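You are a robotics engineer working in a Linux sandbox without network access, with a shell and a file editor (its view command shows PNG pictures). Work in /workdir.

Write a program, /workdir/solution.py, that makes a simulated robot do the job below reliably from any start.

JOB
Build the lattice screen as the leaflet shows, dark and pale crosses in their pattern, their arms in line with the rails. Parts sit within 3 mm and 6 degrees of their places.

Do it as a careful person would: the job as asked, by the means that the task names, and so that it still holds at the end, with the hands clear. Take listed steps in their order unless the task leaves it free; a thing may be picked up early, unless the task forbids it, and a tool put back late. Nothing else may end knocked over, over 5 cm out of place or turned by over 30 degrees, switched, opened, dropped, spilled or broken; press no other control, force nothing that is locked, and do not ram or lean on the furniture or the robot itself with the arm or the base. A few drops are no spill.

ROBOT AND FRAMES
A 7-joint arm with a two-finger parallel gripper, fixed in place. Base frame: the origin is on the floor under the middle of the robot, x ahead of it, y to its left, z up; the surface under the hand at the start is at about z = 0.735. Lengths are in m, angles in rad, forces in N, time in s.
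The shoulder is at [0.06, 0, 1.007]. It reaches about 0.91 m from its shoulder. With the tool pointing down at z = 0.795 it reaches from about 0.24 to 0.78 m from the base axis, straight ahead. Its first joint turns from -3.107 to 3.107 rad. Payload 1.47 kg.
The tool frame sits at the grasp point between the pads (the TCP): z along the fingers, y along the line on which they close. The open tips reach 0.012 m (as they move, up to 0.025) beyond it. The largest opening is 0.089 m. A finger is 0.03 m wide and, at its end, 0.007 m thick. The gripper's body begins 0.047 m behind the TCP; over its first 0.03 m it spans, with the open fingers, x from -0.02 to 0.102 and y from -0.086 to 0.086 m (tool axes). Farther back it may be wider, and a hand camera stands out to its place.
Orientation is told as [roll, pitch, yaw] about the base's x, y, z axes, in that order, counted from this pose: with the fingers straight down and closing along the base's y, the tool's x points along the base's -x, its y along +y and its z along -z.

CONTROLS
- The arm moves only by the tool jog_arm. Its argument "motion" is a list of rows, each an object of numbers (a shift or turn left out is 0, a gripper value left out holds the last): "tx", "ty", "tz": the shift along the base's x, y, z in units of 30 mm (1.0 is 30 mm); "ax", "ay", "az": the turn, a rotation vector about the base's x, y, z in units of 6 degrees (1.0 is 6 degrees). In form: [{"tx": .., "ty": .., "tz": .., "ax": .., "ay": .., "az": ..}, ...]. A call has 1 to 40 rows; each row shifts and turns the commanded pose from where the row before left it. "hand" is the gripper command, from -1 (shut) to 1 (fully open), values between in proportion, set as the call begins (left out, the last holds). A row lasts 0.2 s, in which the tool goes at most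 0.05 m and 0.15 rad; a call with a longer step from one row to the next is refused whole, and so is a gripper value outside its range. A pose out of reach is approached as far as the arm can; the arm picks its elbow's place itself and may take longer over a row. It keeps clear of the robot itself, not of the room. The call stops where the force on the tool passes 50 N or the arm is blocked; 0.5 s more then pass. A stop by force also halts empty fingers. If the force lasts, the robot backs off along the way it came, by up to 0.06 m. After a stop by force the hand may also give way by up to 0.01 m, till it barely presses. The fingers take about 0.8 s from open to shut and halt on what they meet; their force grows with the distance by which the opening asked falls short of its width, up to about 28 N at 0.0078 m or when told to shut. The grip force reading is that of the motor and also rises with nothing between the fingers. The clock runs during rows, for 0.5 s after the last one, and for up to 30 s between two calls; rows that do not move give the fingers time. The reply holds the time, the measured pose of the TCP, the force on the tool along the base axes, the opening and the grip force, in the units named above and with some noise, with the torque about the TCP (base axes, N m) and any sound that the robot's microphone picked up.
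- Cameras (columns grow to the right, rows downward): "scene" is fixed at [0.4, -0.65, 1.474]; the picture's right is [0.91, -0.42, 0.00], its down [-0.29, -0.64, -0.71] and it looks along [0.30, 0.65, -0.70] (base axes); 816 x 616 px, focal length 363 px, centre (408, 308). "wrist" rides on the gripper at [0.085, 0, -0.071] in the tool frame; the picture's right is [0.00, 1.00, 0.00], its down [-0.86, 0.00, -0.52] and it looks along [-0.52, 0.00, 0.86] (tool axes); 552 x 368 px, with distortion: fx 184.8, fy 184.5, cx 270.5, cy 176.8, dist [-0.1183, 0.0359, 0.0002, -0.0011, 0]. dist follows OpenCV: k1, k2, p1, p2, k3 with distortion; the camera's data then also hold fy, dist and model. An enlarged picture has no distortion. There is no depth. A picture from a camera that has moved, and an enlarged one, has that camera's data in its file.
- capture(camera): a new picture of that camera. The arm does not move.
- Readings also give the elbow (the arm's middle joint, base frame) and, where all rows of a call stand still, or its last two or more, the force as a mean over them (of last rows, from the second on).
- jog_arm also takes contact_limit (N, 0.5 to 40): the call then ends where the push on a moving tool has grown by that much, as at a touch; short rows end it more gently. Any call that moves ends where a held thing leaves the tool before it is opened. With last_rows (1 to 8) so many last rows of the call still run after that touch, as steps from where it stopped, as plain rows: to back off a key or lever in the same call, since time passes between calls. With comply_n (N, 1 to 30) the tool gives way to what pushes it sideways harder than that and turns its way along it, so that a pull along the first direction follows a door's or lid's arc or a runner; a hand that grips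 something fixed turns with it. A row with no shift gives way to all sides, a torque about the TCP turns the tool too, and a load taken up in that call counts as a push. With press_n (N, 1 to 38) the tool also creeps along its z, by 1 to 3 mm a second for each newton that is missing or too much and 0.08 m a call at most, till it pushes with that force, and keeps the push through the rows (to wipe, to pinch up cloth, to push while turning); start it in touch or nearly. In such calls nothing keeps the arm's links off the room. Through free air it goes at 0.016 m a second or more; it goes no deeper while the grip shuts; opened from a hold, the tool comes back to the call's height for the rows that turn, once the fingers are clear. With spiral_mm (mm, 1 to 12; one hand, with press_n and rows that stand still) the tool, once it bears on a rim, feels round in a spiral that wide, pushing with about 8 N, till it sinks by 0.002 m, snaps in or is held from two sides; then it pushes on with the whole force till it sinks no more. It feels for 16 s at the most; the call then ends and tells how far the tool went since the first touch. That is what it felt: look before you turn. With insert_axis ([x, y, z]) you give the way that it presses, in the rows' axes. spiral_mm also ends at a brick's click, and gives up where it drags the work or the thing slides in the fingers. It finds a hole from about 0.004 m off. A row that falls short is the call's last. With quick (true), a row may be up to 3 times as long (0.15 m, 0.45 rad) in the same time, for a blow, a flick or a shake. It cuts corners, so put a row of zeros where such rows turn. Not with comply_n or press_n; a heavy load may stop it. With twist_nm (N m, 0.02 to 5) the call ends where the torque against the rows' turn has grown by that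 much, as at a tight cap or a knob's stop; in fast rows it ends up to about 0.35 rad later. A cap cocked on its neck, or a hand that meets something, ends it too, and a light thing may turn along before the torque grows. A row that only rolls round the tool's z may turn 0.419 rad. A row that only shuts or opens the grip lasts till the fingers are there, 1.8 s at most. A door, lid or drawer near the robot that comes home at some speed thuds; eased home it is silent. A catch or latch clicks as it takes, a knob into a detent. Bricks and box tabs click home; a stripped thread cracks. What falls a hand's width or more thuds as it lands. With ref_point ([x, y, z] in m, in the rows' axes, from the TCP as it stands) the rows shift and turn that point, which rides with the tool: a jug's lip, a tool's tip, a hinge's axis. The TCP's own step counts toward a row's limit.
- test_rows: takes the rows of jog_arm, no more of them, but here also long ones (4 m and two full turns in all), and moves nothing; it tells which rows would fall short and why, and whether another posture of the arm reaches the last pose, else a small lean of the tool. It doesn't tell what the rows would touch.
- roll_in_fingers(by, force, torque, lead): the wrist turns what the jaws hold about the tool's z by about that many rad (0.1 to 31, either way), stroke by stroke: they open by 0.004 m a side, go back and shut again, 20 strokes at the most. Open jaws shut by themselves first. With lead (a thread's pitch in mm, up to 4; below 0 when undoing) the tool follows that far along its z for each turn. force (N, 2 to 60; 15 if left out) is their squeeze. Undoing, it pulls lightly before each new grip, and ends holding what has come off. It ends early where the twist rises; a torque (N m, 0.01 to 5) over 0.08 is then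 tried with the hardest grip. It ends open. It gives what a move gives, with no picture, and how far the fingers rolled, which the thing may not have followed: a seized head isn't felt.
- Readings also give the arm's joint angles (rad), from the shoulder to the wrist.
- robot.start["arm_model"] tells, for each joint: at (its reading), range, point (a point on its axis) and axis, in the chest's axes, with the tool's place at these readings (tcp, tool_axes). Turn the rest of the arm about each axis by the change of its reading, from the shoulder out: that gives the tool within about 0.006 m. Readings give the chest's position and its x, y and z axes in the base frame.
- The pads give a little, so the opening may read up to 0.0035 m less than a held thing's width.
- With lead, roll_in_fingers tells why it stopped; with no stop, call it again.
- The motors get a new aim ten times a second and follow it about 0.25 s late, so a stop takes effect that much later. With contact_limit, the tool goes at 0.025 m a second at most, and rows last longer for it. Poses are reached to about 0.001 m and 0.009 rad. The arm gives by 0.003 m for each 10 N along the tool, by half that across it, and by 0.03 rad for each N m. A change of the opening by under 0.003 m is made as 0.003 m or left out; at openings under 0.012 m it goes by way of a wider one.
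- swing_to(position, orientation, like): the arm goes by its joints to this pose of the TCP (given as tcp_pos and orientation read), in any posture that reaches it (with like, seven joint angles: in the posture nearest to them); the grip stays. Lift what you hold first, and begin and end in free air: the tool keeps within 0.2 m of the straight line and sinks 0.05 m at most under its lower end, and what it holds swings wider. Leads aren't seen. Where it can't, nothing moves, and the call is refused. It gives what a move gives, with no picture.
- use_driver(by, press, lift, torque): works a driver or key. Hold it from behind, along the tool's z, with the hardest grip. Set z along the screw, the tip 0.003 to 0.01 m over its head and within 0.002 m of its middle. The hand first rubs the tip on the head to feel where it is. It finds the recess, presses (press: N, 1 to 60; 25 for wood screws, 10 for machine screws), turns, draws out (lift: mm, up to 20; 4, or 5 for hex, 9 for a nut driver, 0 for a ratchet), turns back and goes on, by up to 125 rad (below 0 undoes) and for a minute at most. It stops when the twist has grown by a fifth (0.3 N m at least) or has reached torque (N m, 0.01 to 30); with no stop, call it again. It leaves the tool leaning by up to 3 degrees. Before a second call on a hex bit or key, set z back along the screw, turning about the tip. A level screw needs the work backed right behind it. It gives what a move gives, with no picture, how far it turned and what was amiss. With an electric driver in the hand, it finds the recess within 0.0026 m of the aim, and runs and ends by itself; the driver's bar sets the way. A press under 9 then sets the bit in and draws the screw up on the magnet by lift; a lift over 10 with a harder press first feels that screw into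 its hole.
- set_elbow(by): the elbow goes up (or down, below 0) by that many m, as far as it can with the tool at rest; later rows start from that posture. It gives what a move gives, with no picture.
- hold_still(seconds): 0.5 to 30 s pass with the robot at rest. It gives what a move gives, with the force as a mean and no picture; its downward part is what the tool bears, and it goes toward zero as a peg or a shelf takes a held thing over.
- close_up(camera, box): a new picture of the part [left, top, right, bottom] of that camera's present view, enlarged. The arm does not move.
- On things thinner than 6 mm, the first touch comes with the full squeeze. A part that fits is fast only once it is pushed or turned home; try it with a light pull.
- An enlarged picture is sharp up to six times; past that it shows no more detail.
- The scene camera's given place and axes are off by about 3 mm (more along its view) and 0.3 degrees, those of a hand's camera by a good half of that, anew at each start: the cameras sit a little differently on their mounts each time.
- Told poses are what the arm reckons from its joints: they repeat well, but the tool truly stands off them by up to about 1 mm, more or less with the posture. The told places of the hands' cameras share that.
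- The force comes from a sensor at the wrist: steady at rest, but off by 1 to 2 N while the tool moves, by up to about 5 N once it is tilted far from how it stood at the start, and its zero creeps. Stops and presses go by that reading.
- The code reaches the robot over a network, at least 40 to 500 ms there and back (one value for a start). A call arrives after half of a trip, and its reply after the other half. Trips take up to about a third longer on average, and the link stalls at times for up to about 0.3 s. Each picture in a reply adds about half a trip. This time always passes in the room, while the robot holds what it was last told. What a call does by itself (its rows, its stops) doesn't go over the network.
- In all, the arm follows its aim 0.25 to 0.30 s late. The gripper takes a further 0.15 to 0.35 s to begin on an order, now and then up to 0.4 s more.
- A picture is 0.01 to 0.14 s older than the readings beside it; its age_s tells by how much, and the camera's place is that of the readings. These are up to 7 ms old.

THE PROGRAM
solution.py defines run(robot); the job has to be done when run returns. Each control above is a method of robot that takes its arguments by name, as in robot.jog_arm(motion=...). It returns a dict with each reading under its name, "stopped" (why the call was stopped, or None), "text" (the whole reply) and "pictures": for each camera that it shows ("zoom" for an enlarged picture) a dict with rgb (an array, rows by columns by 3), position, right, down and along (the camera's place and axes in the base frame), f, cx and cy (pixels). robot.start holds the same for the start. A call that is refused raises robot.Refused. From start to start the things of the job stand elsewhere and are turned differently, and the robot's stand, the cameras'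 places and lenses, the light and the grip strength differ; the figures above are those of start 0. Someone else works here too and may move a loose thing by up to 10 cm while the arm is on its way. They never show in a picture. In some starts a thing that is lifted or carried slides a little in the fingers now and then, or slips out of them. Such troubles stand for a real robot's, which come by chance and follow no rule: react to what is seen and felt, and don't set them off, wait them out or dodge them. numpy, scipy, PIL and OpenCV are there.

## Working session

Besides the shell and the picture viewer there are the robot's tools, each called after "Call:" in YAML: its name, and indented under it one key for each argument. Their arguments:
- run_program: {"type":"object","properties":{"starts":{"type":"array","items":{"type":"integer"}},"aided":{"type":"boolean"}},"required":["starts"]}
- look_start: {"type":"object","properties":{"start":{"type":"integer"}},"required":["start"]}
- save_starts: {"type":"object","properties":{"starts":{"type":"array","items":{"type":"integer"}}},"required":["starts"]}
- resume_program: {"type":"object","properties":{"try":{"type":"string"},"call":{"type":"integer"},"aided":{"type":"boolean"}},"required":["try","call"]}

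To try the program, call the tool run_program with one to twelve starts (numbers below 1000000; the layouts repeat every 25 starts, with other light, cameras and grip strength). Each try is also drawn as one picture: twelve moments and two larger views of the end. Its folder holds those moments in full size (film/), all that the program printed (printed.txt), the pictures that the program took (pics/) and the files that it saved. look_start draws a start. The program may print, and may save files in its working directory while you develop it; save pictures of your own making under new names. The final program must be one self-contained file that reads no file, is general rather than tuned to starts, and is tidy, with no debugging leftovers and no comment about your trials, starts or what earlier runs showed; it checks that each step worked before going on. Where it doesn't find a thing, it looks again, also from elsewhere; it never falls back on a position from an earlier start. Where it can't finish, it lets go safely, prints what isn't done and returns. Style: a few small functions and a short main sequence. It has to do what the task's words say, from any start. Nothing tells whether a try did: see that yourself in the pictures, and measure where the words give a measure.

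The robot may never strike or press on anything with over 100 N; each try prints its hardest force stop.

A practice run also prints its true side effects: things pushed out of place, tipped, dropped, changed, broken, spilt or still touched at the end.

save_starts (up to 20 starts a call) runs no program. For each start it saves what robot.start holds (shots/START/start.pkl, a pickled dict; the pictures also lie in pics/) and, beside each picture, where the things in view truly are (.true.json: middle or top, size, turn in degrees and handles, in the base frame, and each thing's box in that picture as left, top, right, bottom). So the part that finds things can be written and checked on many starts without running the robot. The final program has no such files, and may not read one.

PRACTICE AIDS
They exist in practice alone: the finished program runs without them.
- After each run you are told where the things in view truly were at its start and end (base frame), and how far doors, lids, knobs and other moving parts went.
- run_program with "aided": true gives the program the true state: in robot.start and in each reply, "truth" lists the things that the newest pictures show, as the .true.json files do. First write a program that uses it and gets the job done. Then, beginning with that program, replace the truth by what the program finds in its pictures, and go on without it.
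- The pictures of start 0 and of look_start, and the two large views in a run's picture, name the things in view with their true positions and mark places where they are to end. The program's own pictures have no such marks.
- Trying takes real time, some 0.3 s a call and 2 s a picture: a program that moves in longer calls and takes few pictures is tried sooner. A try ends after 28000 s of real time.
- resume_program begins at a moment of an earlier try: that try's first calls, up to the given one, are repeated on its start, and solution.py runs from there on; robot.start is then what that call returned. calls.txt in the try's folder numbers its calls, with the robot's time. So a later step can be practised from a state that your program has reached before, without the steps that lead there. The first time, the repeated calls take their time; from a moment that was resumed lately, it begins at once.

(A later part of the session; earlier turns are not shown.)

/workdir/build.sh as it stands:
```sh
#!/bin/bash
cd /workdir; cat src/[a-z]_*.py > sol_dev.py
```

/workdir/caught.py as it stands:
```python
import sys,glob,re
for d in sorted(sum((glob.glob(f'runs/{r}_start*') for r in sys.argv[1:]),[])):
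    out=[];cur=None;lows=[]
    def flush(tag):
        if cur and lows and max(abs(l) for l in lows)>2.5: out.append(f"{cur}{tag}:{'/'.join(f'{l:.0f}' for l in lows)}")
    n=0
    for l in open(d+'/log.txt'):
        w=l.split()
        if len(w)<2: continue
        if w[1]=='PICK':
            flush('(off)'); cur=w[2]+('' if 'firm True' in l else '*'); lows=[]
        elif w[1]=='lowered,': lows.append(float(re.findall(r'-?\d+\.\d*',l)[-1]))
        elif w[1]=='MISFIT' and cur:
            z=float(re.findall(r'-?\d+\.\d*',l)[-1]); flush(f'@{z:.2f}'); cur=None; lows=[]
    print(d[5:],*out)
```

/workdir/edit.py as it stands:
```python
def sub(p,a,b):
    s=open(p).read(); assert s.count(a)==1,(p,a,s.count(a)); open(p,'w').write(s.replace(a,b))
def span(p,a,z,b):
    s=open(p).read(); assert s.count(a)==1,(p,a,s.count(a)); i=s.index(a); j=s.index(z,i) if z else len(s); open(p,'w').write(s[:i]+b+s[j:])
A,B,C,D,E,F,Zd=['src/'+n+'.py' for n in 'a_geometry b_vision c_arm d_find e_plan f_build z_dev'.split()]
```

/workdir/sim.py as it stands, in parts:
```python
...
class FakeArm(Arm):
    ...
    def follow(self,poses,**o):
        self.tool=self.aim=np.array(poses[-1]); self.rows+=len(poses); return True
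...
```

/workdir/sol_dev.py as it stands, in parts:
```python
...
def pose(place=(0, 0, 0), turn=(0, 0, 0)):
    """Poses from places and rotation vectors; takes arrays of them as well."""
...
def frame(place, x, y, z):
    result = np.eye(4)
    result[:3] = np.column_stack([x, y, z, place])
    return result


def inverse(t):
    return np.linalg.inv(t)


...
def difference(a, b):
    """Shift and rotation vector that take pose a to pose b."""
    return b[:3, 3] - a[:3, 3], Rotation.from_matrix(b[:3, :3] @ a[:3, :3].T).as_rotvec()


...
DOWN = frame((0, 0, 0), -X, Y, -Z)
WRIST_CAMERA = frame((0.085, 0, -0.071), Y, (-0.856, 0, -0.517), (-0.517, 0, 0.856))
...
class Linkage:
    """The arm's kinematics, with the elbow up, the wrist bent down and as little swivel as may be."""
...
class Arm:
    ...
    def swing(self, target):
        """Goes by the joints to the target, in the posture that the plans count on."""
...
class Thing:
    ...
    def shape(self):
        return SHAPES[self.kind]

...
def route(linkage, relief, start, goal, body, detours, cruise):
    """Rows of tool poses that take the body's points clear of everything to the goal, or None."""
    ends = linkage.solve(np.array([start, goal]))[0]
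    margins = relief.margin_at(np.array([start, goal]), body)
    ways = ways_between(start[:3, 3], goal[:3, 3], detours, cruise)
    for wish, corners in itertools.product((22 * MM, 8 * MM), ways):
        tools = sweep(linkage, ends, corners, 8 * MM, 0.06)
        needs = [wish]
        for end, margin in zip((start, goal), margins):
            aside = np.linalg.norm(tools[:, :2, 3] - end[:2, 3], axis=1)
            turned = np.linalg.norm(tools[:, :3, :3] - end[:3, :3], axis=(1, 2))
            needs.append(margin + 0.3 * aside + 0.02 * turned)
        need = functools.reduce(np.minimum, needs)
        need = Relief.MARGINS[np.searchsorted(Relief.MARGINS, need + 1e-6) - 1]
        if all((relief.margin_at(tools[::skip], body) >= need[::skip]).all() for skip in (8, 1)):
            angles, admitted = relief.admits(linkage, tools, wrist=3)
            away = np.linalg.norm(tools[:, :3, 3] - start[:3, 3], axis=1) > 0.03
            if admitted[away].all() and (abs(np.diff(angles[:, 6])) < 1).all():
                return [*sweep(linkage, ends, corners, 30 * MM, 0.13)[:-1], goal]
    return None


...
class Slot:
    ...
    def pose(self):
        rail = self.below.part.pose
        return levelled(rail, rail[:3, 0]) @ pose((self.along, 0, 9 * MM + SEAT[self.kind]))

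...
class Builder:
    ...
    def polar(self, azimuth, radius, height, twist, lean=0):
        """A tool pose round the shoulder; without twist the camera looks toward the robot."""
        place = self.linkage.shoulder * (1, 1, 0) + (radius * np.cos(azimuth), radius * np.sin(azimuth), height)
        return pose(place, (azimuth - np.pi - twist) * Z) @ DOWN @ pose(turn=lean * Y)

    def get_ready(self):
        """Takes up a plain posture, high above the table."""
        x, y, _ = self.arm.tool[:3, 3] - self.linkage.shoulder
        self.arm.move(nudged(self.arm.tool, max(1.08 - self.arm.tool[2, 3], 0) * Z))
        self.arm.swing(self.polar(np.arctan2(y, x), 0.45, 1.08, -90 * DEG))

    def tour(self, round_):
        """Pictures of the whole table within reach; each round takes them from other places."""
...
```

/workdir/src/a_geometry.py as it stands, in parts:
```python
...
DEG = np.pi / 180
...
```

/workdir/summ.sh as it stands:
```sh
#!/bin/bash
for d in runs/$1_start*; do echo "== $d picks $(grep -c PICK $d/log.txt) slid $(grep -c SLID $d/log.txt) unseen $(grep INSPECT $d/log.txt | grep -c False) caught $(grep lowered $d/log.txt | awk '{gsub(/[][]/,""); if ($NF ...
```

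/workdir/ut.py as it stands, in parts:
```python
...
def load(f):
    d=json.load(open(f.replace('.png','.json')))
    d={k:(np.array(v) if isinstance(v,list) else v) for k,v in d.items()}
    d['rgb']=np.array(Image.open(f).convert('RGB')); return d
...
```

```bash
cd /workdir; ./summ.sh 017; python caught.py 017; ls shots
```

```text
== runs/017_start55 picks 24 slid 1 unseen 1 caught 2
finial 0.6 0.3;finial 0.3 0.2; worst 1.2 1.2
== runs/017_start56 picks 23 slid 1 unseen 0 caught 2
finial 0.8 0.3;finial 0.6 0.2; worst 1.0 0.9
== runs/017_start58 picks 0 slid 0 unseen 0 caught 0
1 MISHAP there is no free way 
2 MISHAP there is no free way 
3 MISHAP there is no free way 
4 MISHAP there is no free way 
 worst  
== runs/017_start59 picks 22 slid 3 unseen 0 caught 1
finial 0.8 0.3;finial 0.9 0.3; worst 1.0 1.7
== runs/017_start60 picks 21 slid 0 unseen 0 caught 7
finial 1.1 0.1;finial 0.5 0.2; worst 1.2 1.2
== runs/017_start61 picks 19 slid 0 unseen 0 caught 2
finial 0.2 0.2;finial 0.5 0.1; worst 1.1 1.2
017_start55 cross@0.80:6/-1 cross@0.87:8/0
017_start56 cross@0.80:6/-0 cross@0.87:8/-0
017_start58
017_start59 cross@0.81:6/0
017_start60 cross@0.80:6/-0 cross@0.80:6/-0 rail@0.84:8/8/0 cross@0.87:8/0 cross@0.94:8/8/-0
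017_start61 finial(off):6/-0 cross@0.80:8/0
0
1
10
11
2
3
4
5
6
7
8
9
```

Call:
save_starts:
  starts: [58,75,76,77,78,79,80,81,82,83,84,85,86,108,133,158,183,103,111,106]

```text
shots/58: start.pkl, pics/000_scene.true.json, pics/000_wrist.true.json
shots/75: start.pkl, pics/000_scene.true.json, pics/000_wrist.true.json
shots/76: start.pkl, pics/000_scene.true.json, pics/000_wrist.true.json
shots/77: start.pkl, pics/000_scene.true.json, pics/000_wrist.true.json
shots/78: start.pkl, pics/000_scene.true.json, pics/000_wrist.true.json
shots/79: start.pkl, pics/000_scene.true.json, pics/000_wrist.true.json
shots/80: start.pkl, pics/000_scene.true.json, pics/000_wrist.true.json
shots/81: start.pkl, pics/000_scene.true.json, pics/000_wrist.true.json
shots/82: start.pkl, pics/000_scene.true.json, pics/000_wrist.true.json
shots/83: start.pkl, pics/000_scene.true.json, pics/000_wrist.true.json
shots/84: start.pkl, pics/000_scene.true.json, pics/000_wrist.true.json
shots/85: start.pkl, pics/000_scene.true.json, pics/000_wrist.true.json
shots/86: start.pkl, pics/000_scene.true.json, pics/000_wrist.true.json
shots/108: start.pkl, pics/000_scene.true.json, pics/000_wrist.true.json
shots/133: start.pkl, pics/000_scene.true.json, pics/000_wrist.true.json
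shots/158: start.pkl, pics/000_scene.true.json, pics/000_wrist.true.json
shots/183: start.pkl, pics/000_scene.true.json, pics/000_wrist.true.json
shots/103: start.pkl, pics/000_scene.true.json, pics/000_wrist.true.json
shots/111: start.pkl, pics/000_scene.true.json, pics/000_wrist.true.json
shots/106: start.pkl, pics/000_scene.true.json, pics/000_wrist.true.json
```

```bash
cd /workdir; cat > t_starts.py <<'EOF'
import pickle,glob,numpy as np
from sol_dev import *
for s in sorted((int(p.split('/')[1]) for p in glob.glob('shots/*/start.pkl')),key=lambda s:(s%25,s)):
    st=pickle.load(open(f'shots/{s}/start.pkl','rb')); L=Linkage(st)
    x,y,z=np.array(st['tcp_pos'])-L.shoulder
    print(s%25,s,np.round(st['tcp_pos'],2),'az %.0f r %.2f'%(np.degrees(np.arctan2(y,x)),np.hypot(x,y)),np.round(st['orientation'],2),np.round(st['joint angles'],2),np.round(L.shoulder,3))
EOF
python t_starts.py
```

```text
0 0 [0.33 0.4  0.99] az 56 r 0.48 [0. 0. 0.] [ 0.98  0.04  0.    1.92  0.    1.18 -2.16] [0.06  0.    1.007]
0 75 [0.2  0.32 1.06] az 65 r 0.35 [-0.  0.  0.] [ 1.08 -0.45  0.05  2.22  0.02  1.38 -2.02] [ 0.06  -0.     1.007]
1 1 [0.09 0.47 1.  ] az 87 r 0.47 [0. 0. 0.] [ 1.51 -0.02  0.    1.97  0.    1.19 -1.62] [ 0.06  -0.     1.007]
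1 76 [0.3  0.42 1.  ] az 60 r 0.48 [0. 0. 0.] [ 0.98  0.02  0.06  1.92 -0.    1.2  -2.1 ] [ 0.06  -0.     1.007]
2 2 [0.34 0.15 1.01] az 28 r 0.32 [-0.  0.  0.] [ 1.04 -0.6  -0.44  2.41 -0.25  1.29 -2.4 ] [0.06  0.    1.007]
2 77 [0.48 0.03 1.06] az 4 r 0.42 [0. 0. 0.] [ 1.52 -0.65 -1.09  1.96 -0.56  1.53 -2.59] [ 0.06  -0.     1.007]
3 3 [0.06 0.52 1.  ] az 90 r 0.52 [0. 0. 0.] [ 1.57  0.15  0.01  1.76 -0.    1.23 -1.56] [0.06  0.    1.007]
3 78 [0.34 0.38 1.08] az 54 r 0.47 [ 0. -0.  0.] [ 0.92 -0.04  0.02  1.76  0.    1.42 -2.2 ] [0.06  0.    1.007]
3 103 [0.16 0.4  1.05] az 77 r 0.41 [0. 0. 0.] [ 1.31 -0.23  0.02  2.04  0.    1.34 -1.81] [0.06  0.    1.007]
4 4 [0.11 0.43 1.09] az 84 r 0.43 [0. 0. 0.] [ 1.44 -0.16  0.02  1.86  0.    1.44 -1.68] [0.06  0.    1.007]
4 79 [0.18 0.34 0.99] az 71 r 0.36 [ 0. -0.  0.] [ 1.2  -0.37  0.03  2.34  0.01  1.18 -1.92] [0.06  0.    1.007]
5 5 [0.37 0.12 1.09] az 22 r 0.34 [ 0.  0. -0.] [ 1.22 -0.62 -0.59  2.14 -0.33  1.54 -2.41] [0.06  0.    1.007]
5 80 [0.24 0.36 0.99] az 64 r 0.40 [0. 0. 0.] [ 1.14 -0.24 -0.02  2.22 -0.    1.15 -2.02] [ 0.06  -0.     1.007]
6 6 [0.45 0.09 1.01] az 12 r 0.40 [0. 0. 0.] [ 1.64 -0.74 -1.09  2.12 -0.64  1.45 -2.37] [0.06  0.    1.007]
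6 81 [0.14 0.37 1.01] az 78 r 0.38 [0. 0. 0.] [ 1.36 -0.34 -0.01  2.26 -0.    1.21 -1.79] [0.06  0.    1.007]
6 106 [0.48 0.01 1.07] az 1 r 0.42 [0. 0. 0.] [ 1.49 -0.65 -1.07  1.93 -0.56  1.57 -2.62] [0.06  0.    1.007]
7 7 [0.27 0.33 1.01] az 57 r 0.39 [-0. -0.  0.] [ 0.95 -0.29  0.04  2.22  0.01  1.21 -2.15] [ 0.06  -0.     1.007]
7 82 [0.41 0.22 1.07] az 32 r 0.41 [ 0.  0. -0.] [ 0.95 -0.25 -0.34  1.98 -0.08  1.39 -2.5 ] [0.06  0.    1.007]
8 8 [0.2  0.48 1.06] az 74 r 0.50 [0. 0. 0.] [ 1.29  0.08  0.    1.67  0.    1.39 -1.85] [0.06  0.    1.007]
8 58 [-0.12  0.37  1.08] az 115 r 0.41 [0. 0. 0.] [ 2.   -0.23  0.    1.97  0.    1.4  -1.13] [0.06  0.    1.007]
8 83 [-0.1   0.45  1.02] az 110 r 0.48 [0. 0. 0.] [ 1.92  0.    0.    1.89  0.    1.24 -1.22] [0.06  0.    1.007]
8 108 [-0.12  0.4   1.01] az 114 r 0.44 [0. 0. 0.] [ 1.98 -0.13  0.    2.06  0.    1.21 -1.16] [ 0.06  -0.     1.007]
8 133 [0.31 0.34 1.05] az 54 r 0.42 [ 0.  0. -0.] [ 0.92 -0.19  0.02  2.01  0.    1.33 -2.21] [ 0.06  -0.     1.007]
8 158 [0.25 0.32 1.08] az 59 r 0.37 [0. 0. 0.] [ 1.03 -0.38  0.    2.09  0.    1.43 -2.11] [0.06  0.    1.007]
8 183 [-0.08  0.36  1.01] az 111 r 0.38 [-0.  0.  0.] [ 1.91 -0.31  0.02  2.22  0.01  1.23 -1.22] [ 0.06  -0.     1.007]
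9 9 [0.35 0.09 1.1 ] az 17 r 0.31 [0. 0. 0.] [ 1.13 -0.72 -0.54  2.18 -0.35  1.61 -2.45] [0.06  0.    1.007]
9 84 [0.14 0.49 1.  ] az 81 r 0.49 [-0.  0.  0.] [ 1.41  0.06  0.    1.88  0.    1.2  -1.73] [ 0.06  -0.     1.007]
10 10 [0.45 0.12 1.04] az 18 r 0.41 [ 0.  0. -0.] [ 1.62 -0.6  -1.02  2.07 -0.51  1.43 -2.38] [0.06  0.    1.007]
10 85 [0.14 0.37 1.08] az 77 r 0.38 [0. 0. 0.] [ 1.36 -0.34 -0.01  2.07 -0.    1.42 -1.79] [0.06  0.    1.007]
11 11 [0.12 0.46 1.02] az 82 r 0.47 [0. 0. 0.] [ 1.38 -0.04  0.06  1.92  0.    1.26 -1.71] [0.06  0.    1.007]
11 86 [0.16 0.36 1.04] az 74 r 0.38 [0. 0. 0.] [ 1.3  -0.34 -0.01  2.18 -0.    1.3  -1.85] [0.06  0.    1.007]
11 111 [0.28 0.4  1.06] az 62 r 0.45 [0. 0. 0.] [ 1.06 -0.09  0.01  1.87  0.    1.36 -2.07] [0.06  0.    1.007]
```

```bash
cd /workdir; cat > /tmp/e1.py <<'EOF'
from edit import *
sub(F,"self.arm.swing(self.polar(np.arctan2(y, x), 0.45, 1.08, -90 * DEG))","self.arm.swing(self.polar(np.clip(np.arctan2(y, x), 0, 90 * DEG), 0.45, 1.08, -90 * DEG))")
sub(F,'"""Takes up a plain posture, high above the table."""','"""Takes up a plain posture, high above the table and clear of the robot\'s mast."""')
sub(E,"away = np.linalg.norm(tools[:, :3, 3] - start[:3, 3], axis=1) > 0.03","away = np.linalg.norm(tools[:, :3, 3] - start[:3, 3], axis=1) > (0.03 if admitted[0] else 0.12)")
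EOF
python /tmp/e1.py; ./build.sh; cat > t_ready.py <<'EOF'
from sim import *
import glob
FakeArm.swing=lambda self,t: self.follow([t])
FakeArm.picture=lambda self,b: 1
for s in (58,83,108,183,77,106,2,9,3):
    start=pickle.load(open(f'shots/{s}/start.pkl','rb'))
    A0=S.Arm; S.Arm=lambda robot:FakeArm(start); b=Builder(None); S.Arm=A0
    b.get_ready(); print(s,[len(b.tour(r)) for r in range(3)],end='; ')
EOF
python t_ready.py
```

```text
58 [28, 28, 28]; 83 [28, 28, 28]; 108 [28, 28, 28]; 183 [28, 28, 28]; 77 [28, 28, 28]; 106 [28, 28, 28]; 2 [28, 28, 28]; 9 [28, 28, 28]; 3 [28, 28, 28]; 
```

```bash
cd /workdir; cat > t_starts.py <<'EOF'
import pickle,glob,numpy as np
from sol_dev import *
R=[]
for s in sorted(int(p.split('/')[1]) for p in glob.glob('shots/*/start.pkl')):
    st=pickle.load(open(f'shots/{s}/start.pkl','rb')); p=st['pictures']['wrist']
    tool=pose(st['tcp_pos'],Rotation.from_euler('xyz',st['orientation']).as_rotvec())@DOWN
    c=inverse(tool)@frame(p['position'],p['right'],p['down'],p['along']); d=difference(WRIST_CAMERA,c)
    R.append([*p['rgb'].shape[:2],p['f'],p['cx'],p['cy'],*d[0]*1000,*d[1]/DEG,*p['rgb'].mean((0,1)),st['finger_gap']*1000])
R=np.array(R); np.set_printoptions(suppress=True,precision=1,linewidth=200); print(R.min(0)); print(R.max(0))
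EOF
python t_starts.py; cp sol_dev.py solution.py; rm -rf src_v5; cp -r src src_v5
```

```text
[368.  552.  184.8 270.5 176.8  -0.3   0.2  -0.9  -0.2  -0.1  -0.1 107.8  83.8  58.8  88.7]
[368.  552.  184.8 270.5 176.8   0.4   0.7  -0.2   0.1   0.1   0.1 162.4 128.2 101.8  89. ]
```

Call:
run_program:
  starts: [58,108,77,106,76,78]

```text
start 58: the program ran to its end; ended at 1992 s after 1121 calls; force stops 0; side effects: none; picture: runs/019_start58/film.png
truly, at the start (base frame, m): dark turned cross middle [0.121, 0.616, 0.778], turned 47.0 degrees; pale turned cross middle [0.299, 0.243, 0.778], turned -61.0 degrees; pale turned cross middle [0.499, 0.177, 0.778], turned -88.0 degrees; dark turned cross middle [0.22, 0.37, 0.778], turned 70.0 degrees; lattice rail middle [-0.011, 0.766, 0.753], turned -8.0 degrees; pale turned cross middle [0.387, 0.149, 0.778], turned -46.0 degrees; dark turned cross middle [-0.116, 0.741, 0.745], turned 39.0 degrees; dark turned cross middle [0.146, 0.48, 0.778], turned -121.0 degrees; pale turned cross middle [0.435, 0.219, 0.758], turned 93.0 degrees; lattice rail middle [0.186, 0.776, 0.753], turned -46.0 degrees; dark turned cross middle [0.076, 0.644, 0.778], turned -9.0 degrees; pale turned cross middle [0.145, 0.401, 0.778], turned -163.0 degrees; pale turned cross middle [0.283, 0.347, 0.778], turned 39.0 degrees; dark turned cross middle [-0.069, 0.607, 0.778], turned -96.0 degrees; lattice rail middle [0.482, 0.327, 0.753], turned -45.0 degrees; arched crest middle [0.403, 0.533, 0.768], turned 124.0 degrees
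truly, at the end (base frame, m): dark turned cross middle [0.312, 0.497, 0.874], turned 135.0 degrees; pale turned cross middle [0.348, 0.461, 0.874], turned -45.0 degrees; pale turned cross middle [0.312, 0.496, 0.804], turned -44.0 degrees; dark turned cross middle [0.347, 0.461, 0.804], turned 136.0 degrees; lattice rail middle [0.295, 0.514, 0.979], turned -45.0 degrees; pale turned cross middle [0.242, 0.568, 0.874], turned -45.0 degrees; dark turned cross middle [0.348, 0.461, 0.944], turned -46.0 degrees; dark turned cross middle [0.242, 0.567, 0.804], turned -45.0 degrees; pale turned cross middle [0.312, 0.496, 0.944], turned -46.0 degrees; lattice rail middle [0.295, 0.514, 0.909], turned -45.0 degrees; dark turned cross middle [0.277, 0.532, 0.874], turned -45.0 degrees; pale turned cross middle [0.277, 0.532, 0.944], turned 135.0 degrees; pale turned cross middle [0.277, 0.532, 0.804], turned -45.0 degrees; dark turned cross middle [0.242, 0.567, 0.944], turned -45.0 degrees; lattice rail middle [0.295, 0.514, 0.839], turned -45.0 degrees; arched crest middle [0.295, 0.514, 1.004], turned 135.0 degrees
Looking again: the arm was stopped: stopped in row 4: the held thing left the tool; the commanded pose is now the measured one
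Looking again: the arm did not reach its aim: stopped in row 4: the held thing left the tool; the commanded pose is now the measured one
Looking again: the fingers met something at the finial
Looking again: the fingers met something at the finial
The screen is built.

start 108: the program ran to its end; ended at 2207 s after 1069 calls; force stops 0; side effects: none; picture: runs/019_start108/film.png
truly, at the start (base frame, m): dark turned cross middle [0.121, 0.616, 0.778], turned 47.0 degrees; pale turned cross middle [0.299, 0.243, 0.778], turned -61.0 degrees; pale turned cross middle [0.499, 0.177, 0.778], turned -88.0 degrees; dark turned cross middle [0.22, 0.37, 0.778], turned 70.0 degrees; lattice rail middle [-0.011, 0.766, 0.753], turned -8.0 degrees; pale turned cross middle [0.387, 0.149, 0.778], turned -46.0 degrees; dark turned cross middle [-0.116, 0.741, 0.745], turned 39.0 degrees; dark turned cross middle [0.146, 0.48, 0.778], turned -121.0 degrees; pale turned cross middle [0.435, 0.219, 0.758], turned 93.0 degrees; lattice rail middle [0.186, 0.776, 0.753], turned -46.0 degrees; dark turned cross middle [0.076, 0.644, 0.778], turned -9.0 degrees; pale turned cross middle [0.145, 0.401, 0.778], turned -163.0 degrees; pale turned cross middle [0.284, 0.347, 0.778], turned 39.0 degrees; dark turned cross middle [-0.069, 0.607, 0.778], turned -96.0 degrees; lattice rail middle [0.482, 0.327, 0.753], turned -45.0 degrees; arched crest middle [0.403, 0.533, 0.768], turned 124.0 degrees
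truly, at the end (base frame, m): pale turned cross middle [0.312, 0.497, 0.804], turned -45.0 degrees; dark turned cross middle [0.348, 0.461, 0.804], turned 135.0 degrees; lattice rail middle [0.295, 0.515, 0.979], turned -45.0 degrees; lattice rail middle [0.295, 0.515, 0.909], turned -45.0 degrees; pale turned cross middle [0.277, 0.532, 0.804], turned -46.0 degrees; lattice rail middle [0.295, 0.515, 0.839], turned -45.0 degrees; arched crest middle [0.295, 0.515, 1.004], turned 135.0 degrees; turned finial middle [0.242, 0.568, 1.002], turned 166.0 degrees; turned finial middle [0.691, 0.312, 0.745], turned 58.0 degrees; lattice screen leaflet middle [0.465, 0.684, 0.877], turned -45.0 degrees; lattice screen board middle [0.344, 0.564, 0.745], turned -45.0 degrees
Looking again: the cross lies badly in the fingers
Looking again: the fingers met something at the finial
Looking again: the fingers met something at the finial
Looking again: the fingers met something at the finial
Looking again: the fingers met something at the finial
Not done: finial

start 77: the program ran to its end; ended at 1200 s after 656 calls; force stops 0; side effects: none; picture: runs/019_start77/film.png
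truly, at the start (base frame, m): dark turned cross middle [0.133, 0.552, 0.761], turned 136.0 degrees; pale turned cross middle [0.235, 0.277, 0.778], turned 67.0 degrees; pale turned cross middle [0.539, 0.055, 0.778], turned 137.0 degrees; dark turned cross middle [-0.051, 0.565, 0.745], turned -126.0 degrees; lattice rail middle [0.178, 0.56, 0.753], turned -45.0 degrees; pale turned cross middle [0.32, 0.212, 0.778], turned 23.0 degrees; dark turned cross middle [-0.01, 0.477, 0.778], turned 173.0 degrees; dark turned cross middle [0.303, 0.276, 0.778], turned -118.0 degrees; pale turned cross middle [0.436, 0.154, 0.778], turned -13.0 degrees; lattice rail middle [0.266, 0.667, 0.753], turned 23.0 degrees; dark turned cross middle [0.211, 0.343, 0.778], turned -118.0 degrees; pale turned cross middle [0.581, 0.084, 0.778], turned -169.0 degrees; pale turned cross middle [0.768, 0.137, 0.745], turned 75.0 degrees; dark turned cross middle [0.055, 0.574, 0.778], turned -151.0 degrees; lattice rail middle [0.553, 0.185, 0.753], turned -45.0 degrees; arched crest middle [0.456, 0.4, 0.768], turned 155.0 degrees
truly, at the end (base frame, m): dark turned cross middle [0.348, 0.391, 0.874], turned 135.0 degrees; pale turned cross middle [0.313, 0.426, 0.874], turned 135.0 degrees; pale turned cross middle [0.349, 0.391, 0.944], turned 135.0 degrees; dark turned cross middle [0.419, 0.32, 0.944], turned 135.0 degrees; lattice rail middle [0.366, 0.373, 0.909], turned -45.0 degrees; pale turned cross middle [0.348, 0.39, 0.804], turned -45.0 degrees; dark turned cross middle [0.313, 0.426, 0.944], turned 135.0 degrees; dark turned cross middle [0.313, 0.426, 0.804], turned -45.0 degrees; pale turned cross middle [0.383, 0.355, 0.804], turned -45.0 degrees; lattice rail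 middle [0.366, 0.373, 0.979], turned -45.0 degrees; dark turned cross middle [0.419, 0.32, 0.804], turned -45.0 degrees; pale turned cross middle [0.419, 0.32, 0.874], turned 135.0 degrees; pale turned cross middle [0.384, 0.355, 0.944], turned -45.0 degrees; dark turned cross middle [0.384, 0.355, 0.874], turned 135.0 degrees; lattice rail middle [0.366, 0.373, 0.839], turned -45.0 degrees; arched crest middle [0.366, 0.373, 1.004], turned 135.0 degrees
The screen is built.

start 106: the program ran to its end; ended at 1327 s after 628 calls; force stops 0; side effects: none; picture: runs/019_start106/film.png
truly, at the start (base frame, m): dark turned cross middle [0.515, 0.309, 0.778], turned 18.0 degrees; pale turned cross middle [0.362, 0.306, 0.778], turned 149.0 degrees; pale turned cross middle [0.462, 0.243, 0.778], turned 167.0 degrees; dark turned cross middle [0.438, 0.394, 0.778], turned -154.0 degrees; lattice rail middle [0.319, 0.631, 0.753], turned -45.0 degrees; pale turned cross middle [0.639, 0.258, 0.76], turned -36.0 degrees; dark turned cross middle [0.156, 0.656, 0.769], turned -161.0 degrees; dark turned cross middle [0.283, 0.406, 0.778], turned 41.0 degrees; pale turned cross middle [0.576, 0.19, 0.778], turned -60.0 degrees; lattice rail middle [0.358, 0.761, 0.753], turned -60.0 degrees; dark turned cross middle [0.457, 0.345, 0.778], turned -150.0 degrees; pale turned cross middle [0.356, 0.384, 0.778], turned 98.0 degrees; pale turned cross middle [0.716, 0.17, 0.778], turned 142.0 degrees; dark turned cross middle [0.194, 0.465, 0.778], turned -59.0 degrees; lattice rail middle [0.694, 0.256, 0.753], turned -45.0 degrees; arched crest middle [0.761, 0.305, 0.772], turned -139.0 degrees
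truly, at the end (base frame, m): dark turned cross middle [0.454, 0.497, 0.804], turned -46.0 degrees; pale turned cross middle [0.56, 0.391, 0.874], turned 135.0 degrees; pale turned cross middle [0.454, 0.497, 0.874], turned 135.0 degrees; dark turned cross middle [0.56, 0.391, 0.804], turned 135.0 degrees; lattice rail middle [0.507, 0.444, 0.839], turned -45.0 degrees; pale turned cross middle [0.489, 0.461, 0.804], turned -45.0 degrees; dark turned cross middle [0.454, 0.497, 0.944], turned 135.0 degrees; dark turned cross middle [0.525, 0.426, 0.874], turned -45.0 degrees; pale turned cross middle [0.524, 0.426, 0.944], turned -45.0 degrees; lattice rail middle [0.507, 0.443, 0.979], turned -45.0 degrees; dark turned cross middle [0.489, 0.462, 0.874], turned 135.0 degrees; pale turned cross middle [0.525, 0.426, 0.804], turned 135.0 degrees; pale turned cross middle [0.489, 0.461, 0.944], turned 135.0 degrees; dark turned cross middle [0.56, 0.39, 0.944], turned -45.0 degrees; lattice rail middle [0.507, 0.444, 0.909], turned -45.0 degrees; arched crest middle [0.507, 0.444, 1.004], turned 135.0 degrees
The screen is built.

start 76: the program ran to its end; ended at 1392 s after 734 calls; force stops 0; side effects: none; picture: runs/019_start76/film.png
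truly, at the start (base frame, m): dark turned cross middle [0.231, 0.449, 0.778], turned -111.0 degrees; pale turned cross middle [0.498, 0.178, 0.778], turned -9.0 degrees; pale turned cross middle [0.383, 0.414, 0.778], turned -170.0 degrees; dark turned cross middle [0.288, 0.385, 0.778], turned -40.0 degrees; lattice rail middle [0.284, 0.666, 0.753], turned -45.0 degrees; pale turned cross middle [0.358, 0.358, 0.778], turned 107.0 degrees; dark turned cross middle [0.107, 0.597, 0.778], turned 94.0 degrees; dark turned cross middle [0.138, 0.68, 0.778], turned -153.0 degrees; pale turned cross middle [0.421, 0.291, 0.778], turned -41.0 degrees; lattice rail middle [0.327, 0.765, 0.753], turned 126.0 degrees; dark turned cross middle [0.245, 0.641, 0.778], turned -42.0 degrees; pale turned cross middle [0.638, 0.098, 0.778], turned 66.0 degrees; pale turned cross middle [0.463, 0.316, 0.778], turned -70.0 degrees; dark turned cross middle [0.155, 0.547, 0.778], turned 117.0 degrees; lattice rail middle [0.659, 0.291, 0.753], turned -45.0 degrees; arched crest middle [0.817, 0.329, 0.768], turned -81.0 degrees
truly, at the end (base frame, m): dark turned cross middle [0.525, 0.426, 0.944], turned -45.0 degrees; pale turned cross middle [0.419, 0.533, 0.874], turned -45.0 degrees; pale turned cross middle [0.454, 0.497, 0.804], turned 135.0 degrees; dark turned cross middle [0.419, 0.532, 0.804], turned -45.0 degrees; lattice rail middle [0.472, 0.479, 0.909], turned -45.0 degrees; pale turned cross middle [0.489, 0.461, 0.804], turned 136.0 degrees; dark turned cross middle [0.454, 0.497, 0.874], turned 135.0 degrees; dark turned cross middle [0.525, 0.426, 0.804], turned 134.0 degrees; pale turned cross middle [0.49, 0.461, 0.944], turned -45.0 degrees; lattice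 rail middle [0.472, 0.479, 0.979], turned 135.0 degrees; dark turned cross middle [0.419, 0.532, 0.944], turned -45.0 degrees; pale turned cross middle [0.525, 0.426, 0.874], turned 135.0 degrees; pale turned cross middle [0.454, 0.496, 0.944], turned -45.0 degrees; dark turned cross middle [0.49, 0.462, 0.874], turned 135.0 degrees; lattice rail middle [0.472, 0.479, 0.839], turned -45.0 degrees; arched crest middle [0.472, 0.479, 1.004], turned -45.0 degrees
Looking again: the arm was stopped: stopped in row 4: the held thing left the tool; the commanded pose is now the measured one
The screen is built.

start 78: the program ran to its end; ended at 1199 s after 683 calls; force stops 0; side effects: none; picture: runs/019_start78/film.png
truly, at the start (base frame, m): dark turned cross middle [0.071, 0.541, 0.778], turned 144.0 degrees; pale turned cross middle [0.341, 0.26, 0.778], turned -103.0 degrees; pale turned cross middle [0.337, 0.389, 0.778], turned -148.0 degrees; dark turned cross middle [-0.014, 0.643, 0.778], turned -16.0 degrees; lattice rail middle [0.128, 0.767, 0.753], turned -56.0 degrees; pale turned cross middle [0.308, 0.339, 0.778], turned 133.0 degrees; dark turned cross middle [0.222, 0.632, 0.778], turned 138.0 degrees; dark turned cross middle [0.166, 0.537, 0.778], turned 77.0 degrees; pale turned cross middle [0.134, 0.467, 0.778], turned 148.0 degrees; lattice rail middle [0.228, 0.751, 0.753], turned -45.0 degrees; dark turned cross middle [0.03, 0.723, 0.778], turned 175.0 degrees; pale turned cross middle [0.726, 0.376, 0.778], turned 2.0 degrees; pale turned cross middle [0.521, 0.19, 0.778], turned 99.0 degrees; dark turned cross middle [0.064, 0.633, 0.761], turned -56.0 degrees; lattice rail middle [0.554, 0.284, 0.753],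 turned -53.0 degrees; arched crest middle [0.552, 0.422, 0.772], turned 44.0 degrees
truly, at the end (base frame, m): dark turned cross middle [0.383, 0.497, 0.874], turned 135.0 degrees; pale turned cross middle [0.419, 0.461, 0.874], turned -45.0 degrees; pale turned cross middle [0.348, 0.532, 0.804], turned -45.0 degrees; dark turned cross middle [0.348, 0.532, 0.874], turned -45.0 degrees; lattice rail middle [0.365, 0.514, 0.909], turned -45.0 degrees; pale turned cross middle [0.383, 0.497, 0.804], turned 135.0 degrees; dark turned cross middle [0.313, 0.567, 0.804], turned 136.0 degrees; dark turned cross middle [0.419, 0.461, 0.804], turned 134.0 degrees; pale turned cross middle [0.348, 0.532, 0.944], turned 134.0 degrees; lattice rail middle [0.366, 0.514, 0.979], turned -45.0 degrees; dark turned cross middle [0.313, 0.567, 0.944], turned 135.0 degrees; pale turned cross middle [0.383, 0.497, 0.944], turned -45.0 degrees; pale turned cross middle [0.312, 0.567, 0.874], turned 135.0 degrees; dark turned cross middle [0.418, 0.461, 0.944], turned -45.0 degrees; lattice rail middle [0.365, 0.514, 0.839], turned -45.0 degrees; arched crest middle [0.366, 0.514, 1.004], turned -46.0 degrees
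The screen is built.
```

```bash
cd /workdir; ./summ.sh 019 | cut -c1-170; ls runs/019_start108 | head -5; grep -nE "PICK|MISHAP|found|missing" runs/019_start108/log.txt | tail -32 | cut -c1-150
```

```text
== runs/019_start106 picks 21 slid 1 unseen 0 caught 2
finial 0.5 0.1;finial 0.5 0.3; worst 1.0 1.6
== runs/019_start108 picks 29 slid 4 unseen 1 caught 2
218 MISHAP the cross lies badly in the fingers 
320 MISHAP the fingers met something at the finial 
336 MISHAP the fingers met something at the finial 
352 MISHAP the fingers met something at the finial 
364 MISHAP the fingers met something at the finial 
finial 0.3 0.7;finial 0.5 0.6; worst 0.9 0.9
== runs/019_start58 picks 32 slid 3 unseen 0 caught 3
202 MISHAP the arm was stopped: stopped in row 4: the held thing left the tool; the commanded pose is now the measured one 
307 OFF COURSE
310 MISHAP the arm did not reach its aim: stopped in row 4: the held thing left the tool; the commanded pose is now the measured one 
363 MISHAP the fingers met something at the finial 
383 MISHAP the fingers met something at the finial 
finial 0.4 0.1;finial 0.5 0.2; worst 1.0 12.0
== runs/019_start76 picks 22 slid 6 unseen 0 caught 3
125 MISHAP the arm was stopped: stopped in row 4: the held thing left the tool; the commanded pose is now the measured one 
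finial 0.4 0.4;finial 0.1 0.1; worst 0.9 1.3
== runs/019_start77 picks 22 slid 0 unseen 0 caught 4
finial 0.5 0.3;finial 0.8 0.1; worst 0.8 1.3
== runs/019_start78 picks 24 slid 2 unseen 0 caught 4
finial 1.0 0.4;finial 0.8 0.1; worst 1.2 1.7
calls.txt
film
film.png
fit002.jpg
fit003.jpg
304:136 PICK rail False [0.4823 0.3264 0.7528] firm True rolled False cost 0.33 0.026 0.038 slant 1
354:141 PICK cross False [0.3872 0.1489 0.7775] firm True rolled False cost -0.33 0.0203 0.034 slant 0
383:147 PICK cross True [0.076  0.6439 0.7775] firm True rolled False cost -0.33 0.0203 0.034 slant 0
418:157 PICK cross True [0.121  0.6154 0.7774] firm True rolled False cost -0.33 0.0203 0.034 slant 0
446:164 PICK cross False [0.2992 0.2421 0.7775] firm True rolled False cost -0.33 0.0203 0.034 slant 0
497:181 PICK rail False [0.1863 0.7747 0.7532] firm False rolled True cost 3.3 0.026 0.04 slant 9
523:185 PICK rail False [0.1257 0.6852 0.7528] firm True rolled False cost 0.33 0.026 0.038 slant 0
577:191 PICK cross True [-0.0678  0.6069  0.7775] firm True rolled False cost 0.17 0.0203 0.034 slant 15
606:196 PICK cross False [0.1453 0.4008 0.7775] firm True rolled False cost -0.33 0.0203 0.034 slant 1
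638:204 PICK cross False [0.4349 0.2184 0.7578] firm False rolled False cost 2.55 0.016 0.028 slant 46
667:213 PICK cross False [0.4613 0.2274 0.7816] firm True rolled False cost -0.33 0.0203 0.034 slant 0
687:218 MISHAP the cross lies badly in the fingers 
785:234 missing []
789:235 PICK cross False [0.4618 0.4531 0.7817] firm True rolled False cost -0.33 0.0203 0.034 slant 0
817:244 PICK cross True [-0.1153  0.7407  0.7448] firm False rolled False cost 3.57 0.016 0.028 slant 15
853:255 PICK cross True [0.1281 0.7273 0.7535] firm False rolled False cost 2.9 0.016 0.028 slant 45
888:262 PICK cross True [-0.0369  0.6338  0.7813] firm True rolled False cost -0.33 0.0203 0.034 slant 0
943:288 PICK rail False [-0.0107  0.7662  0.7524] firm False rolled True cost 3.57 0.026 0.04 slant 13
972:293 PICK rail False [0.1271 0.6852 0.7528] firm True rolled False cost 0.33 0.026 0.038 slant 1
1027:299 PICK crest False [0.5287 0.3855 0.771 ] firm True rolled False cost -0.27 0.014 0.026000000000000002 slant 0
1059:305 PICK finial False [0.1223 0.5666 0.7694] firm True rolled False cost -0.33 0.02 0.034 slant 1
1091:317 PICK finial False [0.6909 0.3112 0.7443] firm False rolled False cost 1.87 0.044 0.056 slant 3
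1100:320 MISHAP the fingers met something at the finial 
1172:326 missing []
1177:335 PICK finial False [0.6909 0.3113 0.7442] firm False rolled False cost 1.87 0.044 0.056 slant 4
1189:336 MISHAP the fingers met something at the finial 
1262:342 missing []
1267:351 PICK finial False [0.6909 0.3113 0.7443] firm False rolled False cost 1.87 0.044 0.056 slant 3
1279:352 MISHAP the fingers met something at the finial 
1352:358 missing []
1357:364 PICK finial False [0.6909 0.3114 0.7442] firm False rolled False cost 1.63 0.044 0.056 slant 3
1369:364 MISHAP the fingers met something at the finial 
```

```bash
cd /workdir; sed -n '1091,1102p;1357,1370p' runs/019_start108/log.txt | cut -c1-210; grep -nE "PICK finial|MISHAP" runs/019_start58/log.txt | cut -c1-150
```

```text
317 PICK finial False [0.6909 0.3112 0.7443] firm False rolled False cost 1.87 0.044 0.056 slant 3
317     1734.4 [0.2424, 0.5681, 1.0678] [0.004, -0.007, 2.368] F [-1.4, 1.2, -1.4] gap 0.0563 j -0.019 2.025 None
319     1741.1 [0.3605, 0.4809, 1.0685] [-0.012, 0.032, -3.102] F [-1.8, 0.9, -1.3] gap 0.0563 j 0.016 0.986 None
319     1745.3 [0.6941, 0.3178, 0.8172] [0.037, 0.039, -2.517] F [-1.5, 1.1, -1.1] gap 0.0563 j -0.007 -0.138 None
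319     1746.6 [0.6939, 0.3178, 0.8171] [0.036, 0.04, -2.519] F [-1.5, 0.9, -1.3] gap 0.0563 j -0.007 -0.138 None
319     1747.8 [0.6945, 0.3178, 0.8191] [0.042, 0.047, -2.518] F [-1.4, 0.8, -1.0] gap 0.0563 j -0.009 -0.136 None
320 refine finial 0.77 [-0.4  0.1  0. ] [-1.6 -0.5 -1.2] fit187
320     1750.2 [0.695, 0.3194, 0.7997] [0.068, 0.033, -2.541] F [-1.1, 0.6, -1.6] gap 0.0563 j -0.026 -0.096 None
320     1753.0 [0.6973, 0.317, 0.7681] [0.067, 0.033, -2.541] F [-1.5, 1.1, -0.5] gap 0.0563 j -0.024 -0.098 stopped in row 8: the force on the tool changed by as much as was asked; the commanded pose now lies 
320 MISHAP the fingers met something at the finial 
320     1755.1 [0.6958, 0.318, 0.7982] [0.068, 0.033, -2.541] F [-1.3, 0.7, -1.4] gap 0.0563 j -0.024 -0.096 None
320     1756.7 [0.6957, 0.3183, 0.8181] [0.068, 0.033, -2.541] F [-1.1, 0.9, -1.6] gap 0.0563 j -0.023 -0.098 None
364 PICK finial False [0.6909 0.3114 0.7442] firm False rolled False cost 1.63 0.044 0.056 slant 3
364     2185.3 [0.0048, 0.5268, 1.0199] [0.0, -0.001, -3.035] F [-1.3, 1.2, -1.7] gap 0.0563 j 0.047 1.573 None
364     2189.1 [0.2592, 0.3271, 0.9117] [0.007, 0.014, -2.864] F [-1.4, 1.3, -1.5] gap 0.0563 j -0.302 0.834 None
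364     2192.3 [0.5024, 0.276, 0.8672] [0.03, 0.023, -2.69] F [-1.5, 0.7, -1.5] gap 0.0563 j -0.555 -0.01 None
364 swivel [ 0.52  0.04 -0.55  0.    0.22  0.01 -0.15] [ 0.57  0.28 -0.    2.   -0.05  0.85  0.14] 0.006 True
364     2194.2 [0.5032, 0.276, 0.8669] [0.033, 0.021, -2.688] F [0.3, 1.1, -1.9] gap 0.0563 j 0.005 0.148 None
364 swung [ 0.1 -0.1  0.3  0.5  0.4 -3.2]
364     2197.4 [0.6955, 0.3195, 0.8162] [0.054, 0.003, -2.54] F [-1.5, 1.0, -1.3] gap 0.0563 j 0.01 -0.098 None
364     2198.7 [0.6955, 0.3196, 0.8165] [0.054, 0.005, -2.54] F [-1.4, 1.1, -1.1] gap 0.0563 j 0.01 -0.098 None
364 refine finial 0.76 [-0.3 -0.2 -0.1] [-0.8  0.  -0.3] fit211
364     2200.9 [0.6963, 0.319, 0.7968] [0.068, -0.004, -2.539] F [-1.5, 1.4, -1.4] gap 0.0563 j 0.003 -0.091 None
364     2203.5 [0.6968, 0.317, 0.7675] [0.066, -0.005, -2.539] F [-2.2, 0.2, -0.2] gap 0.0563 j 0.003 -0.091 stopped in row 8: the force on the tool changed by as much as was asked; the commanded pose now lies 
364 MISHAP the fingers met something at the finial 
364     2205.6 [0.6966, 0.3187, 0.7976] [0.068, -0.003, -2.539] F [-1.2, 1.1, -1.6] gap 0.0563 j 0.005 -0.091 None
124:98 PICK finial False [0.2822 0.677  0.766 ] firm True rolled False cost -0.33 0.02 0.034 slant 1
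634:202 MISHAP the arm was stopped: stopped in row 4: the held thing left the tool; the commanded pose is now the measured one 
980:310 MISHAP the arm did not reach its aim: stopped in row 4: the held thing left the tool; the commanded pose is now the measured one 
1140:352 PICK finial False [0.0755 0.5205 0.7698] firm True rolled False cost -0.33 0.02 0.034 slant 1
1172:361 PICK finial False [0.6912 0.3124 0.7447] firm False rolled False cost 1.63 0.044 0.056 slant 3
1180:363 MISHAP the fingers met something at the finial 
1258:378 PICK finial False [0.6911 0.3122 0.7447] firm False rolled False cost 1.63 0.044 0.056 slant 3
1269:383 MISHAP the fingers met something at the finial 
1346:401 PICK finial False [0.6912 0.3123 0.7447] firm False rolled False cost 2.02 0.044 0.056 slant 4
1374:413 PICK finial False [0.5945 0.39   0.7539] firm False rolled False cost 3.15 0.02 0.034 slant 45
1403:421 PICK finial False [0.596  0.3201 0.7699] firm True rolled False cost -0.33 0.02 0.034 slant 0
```

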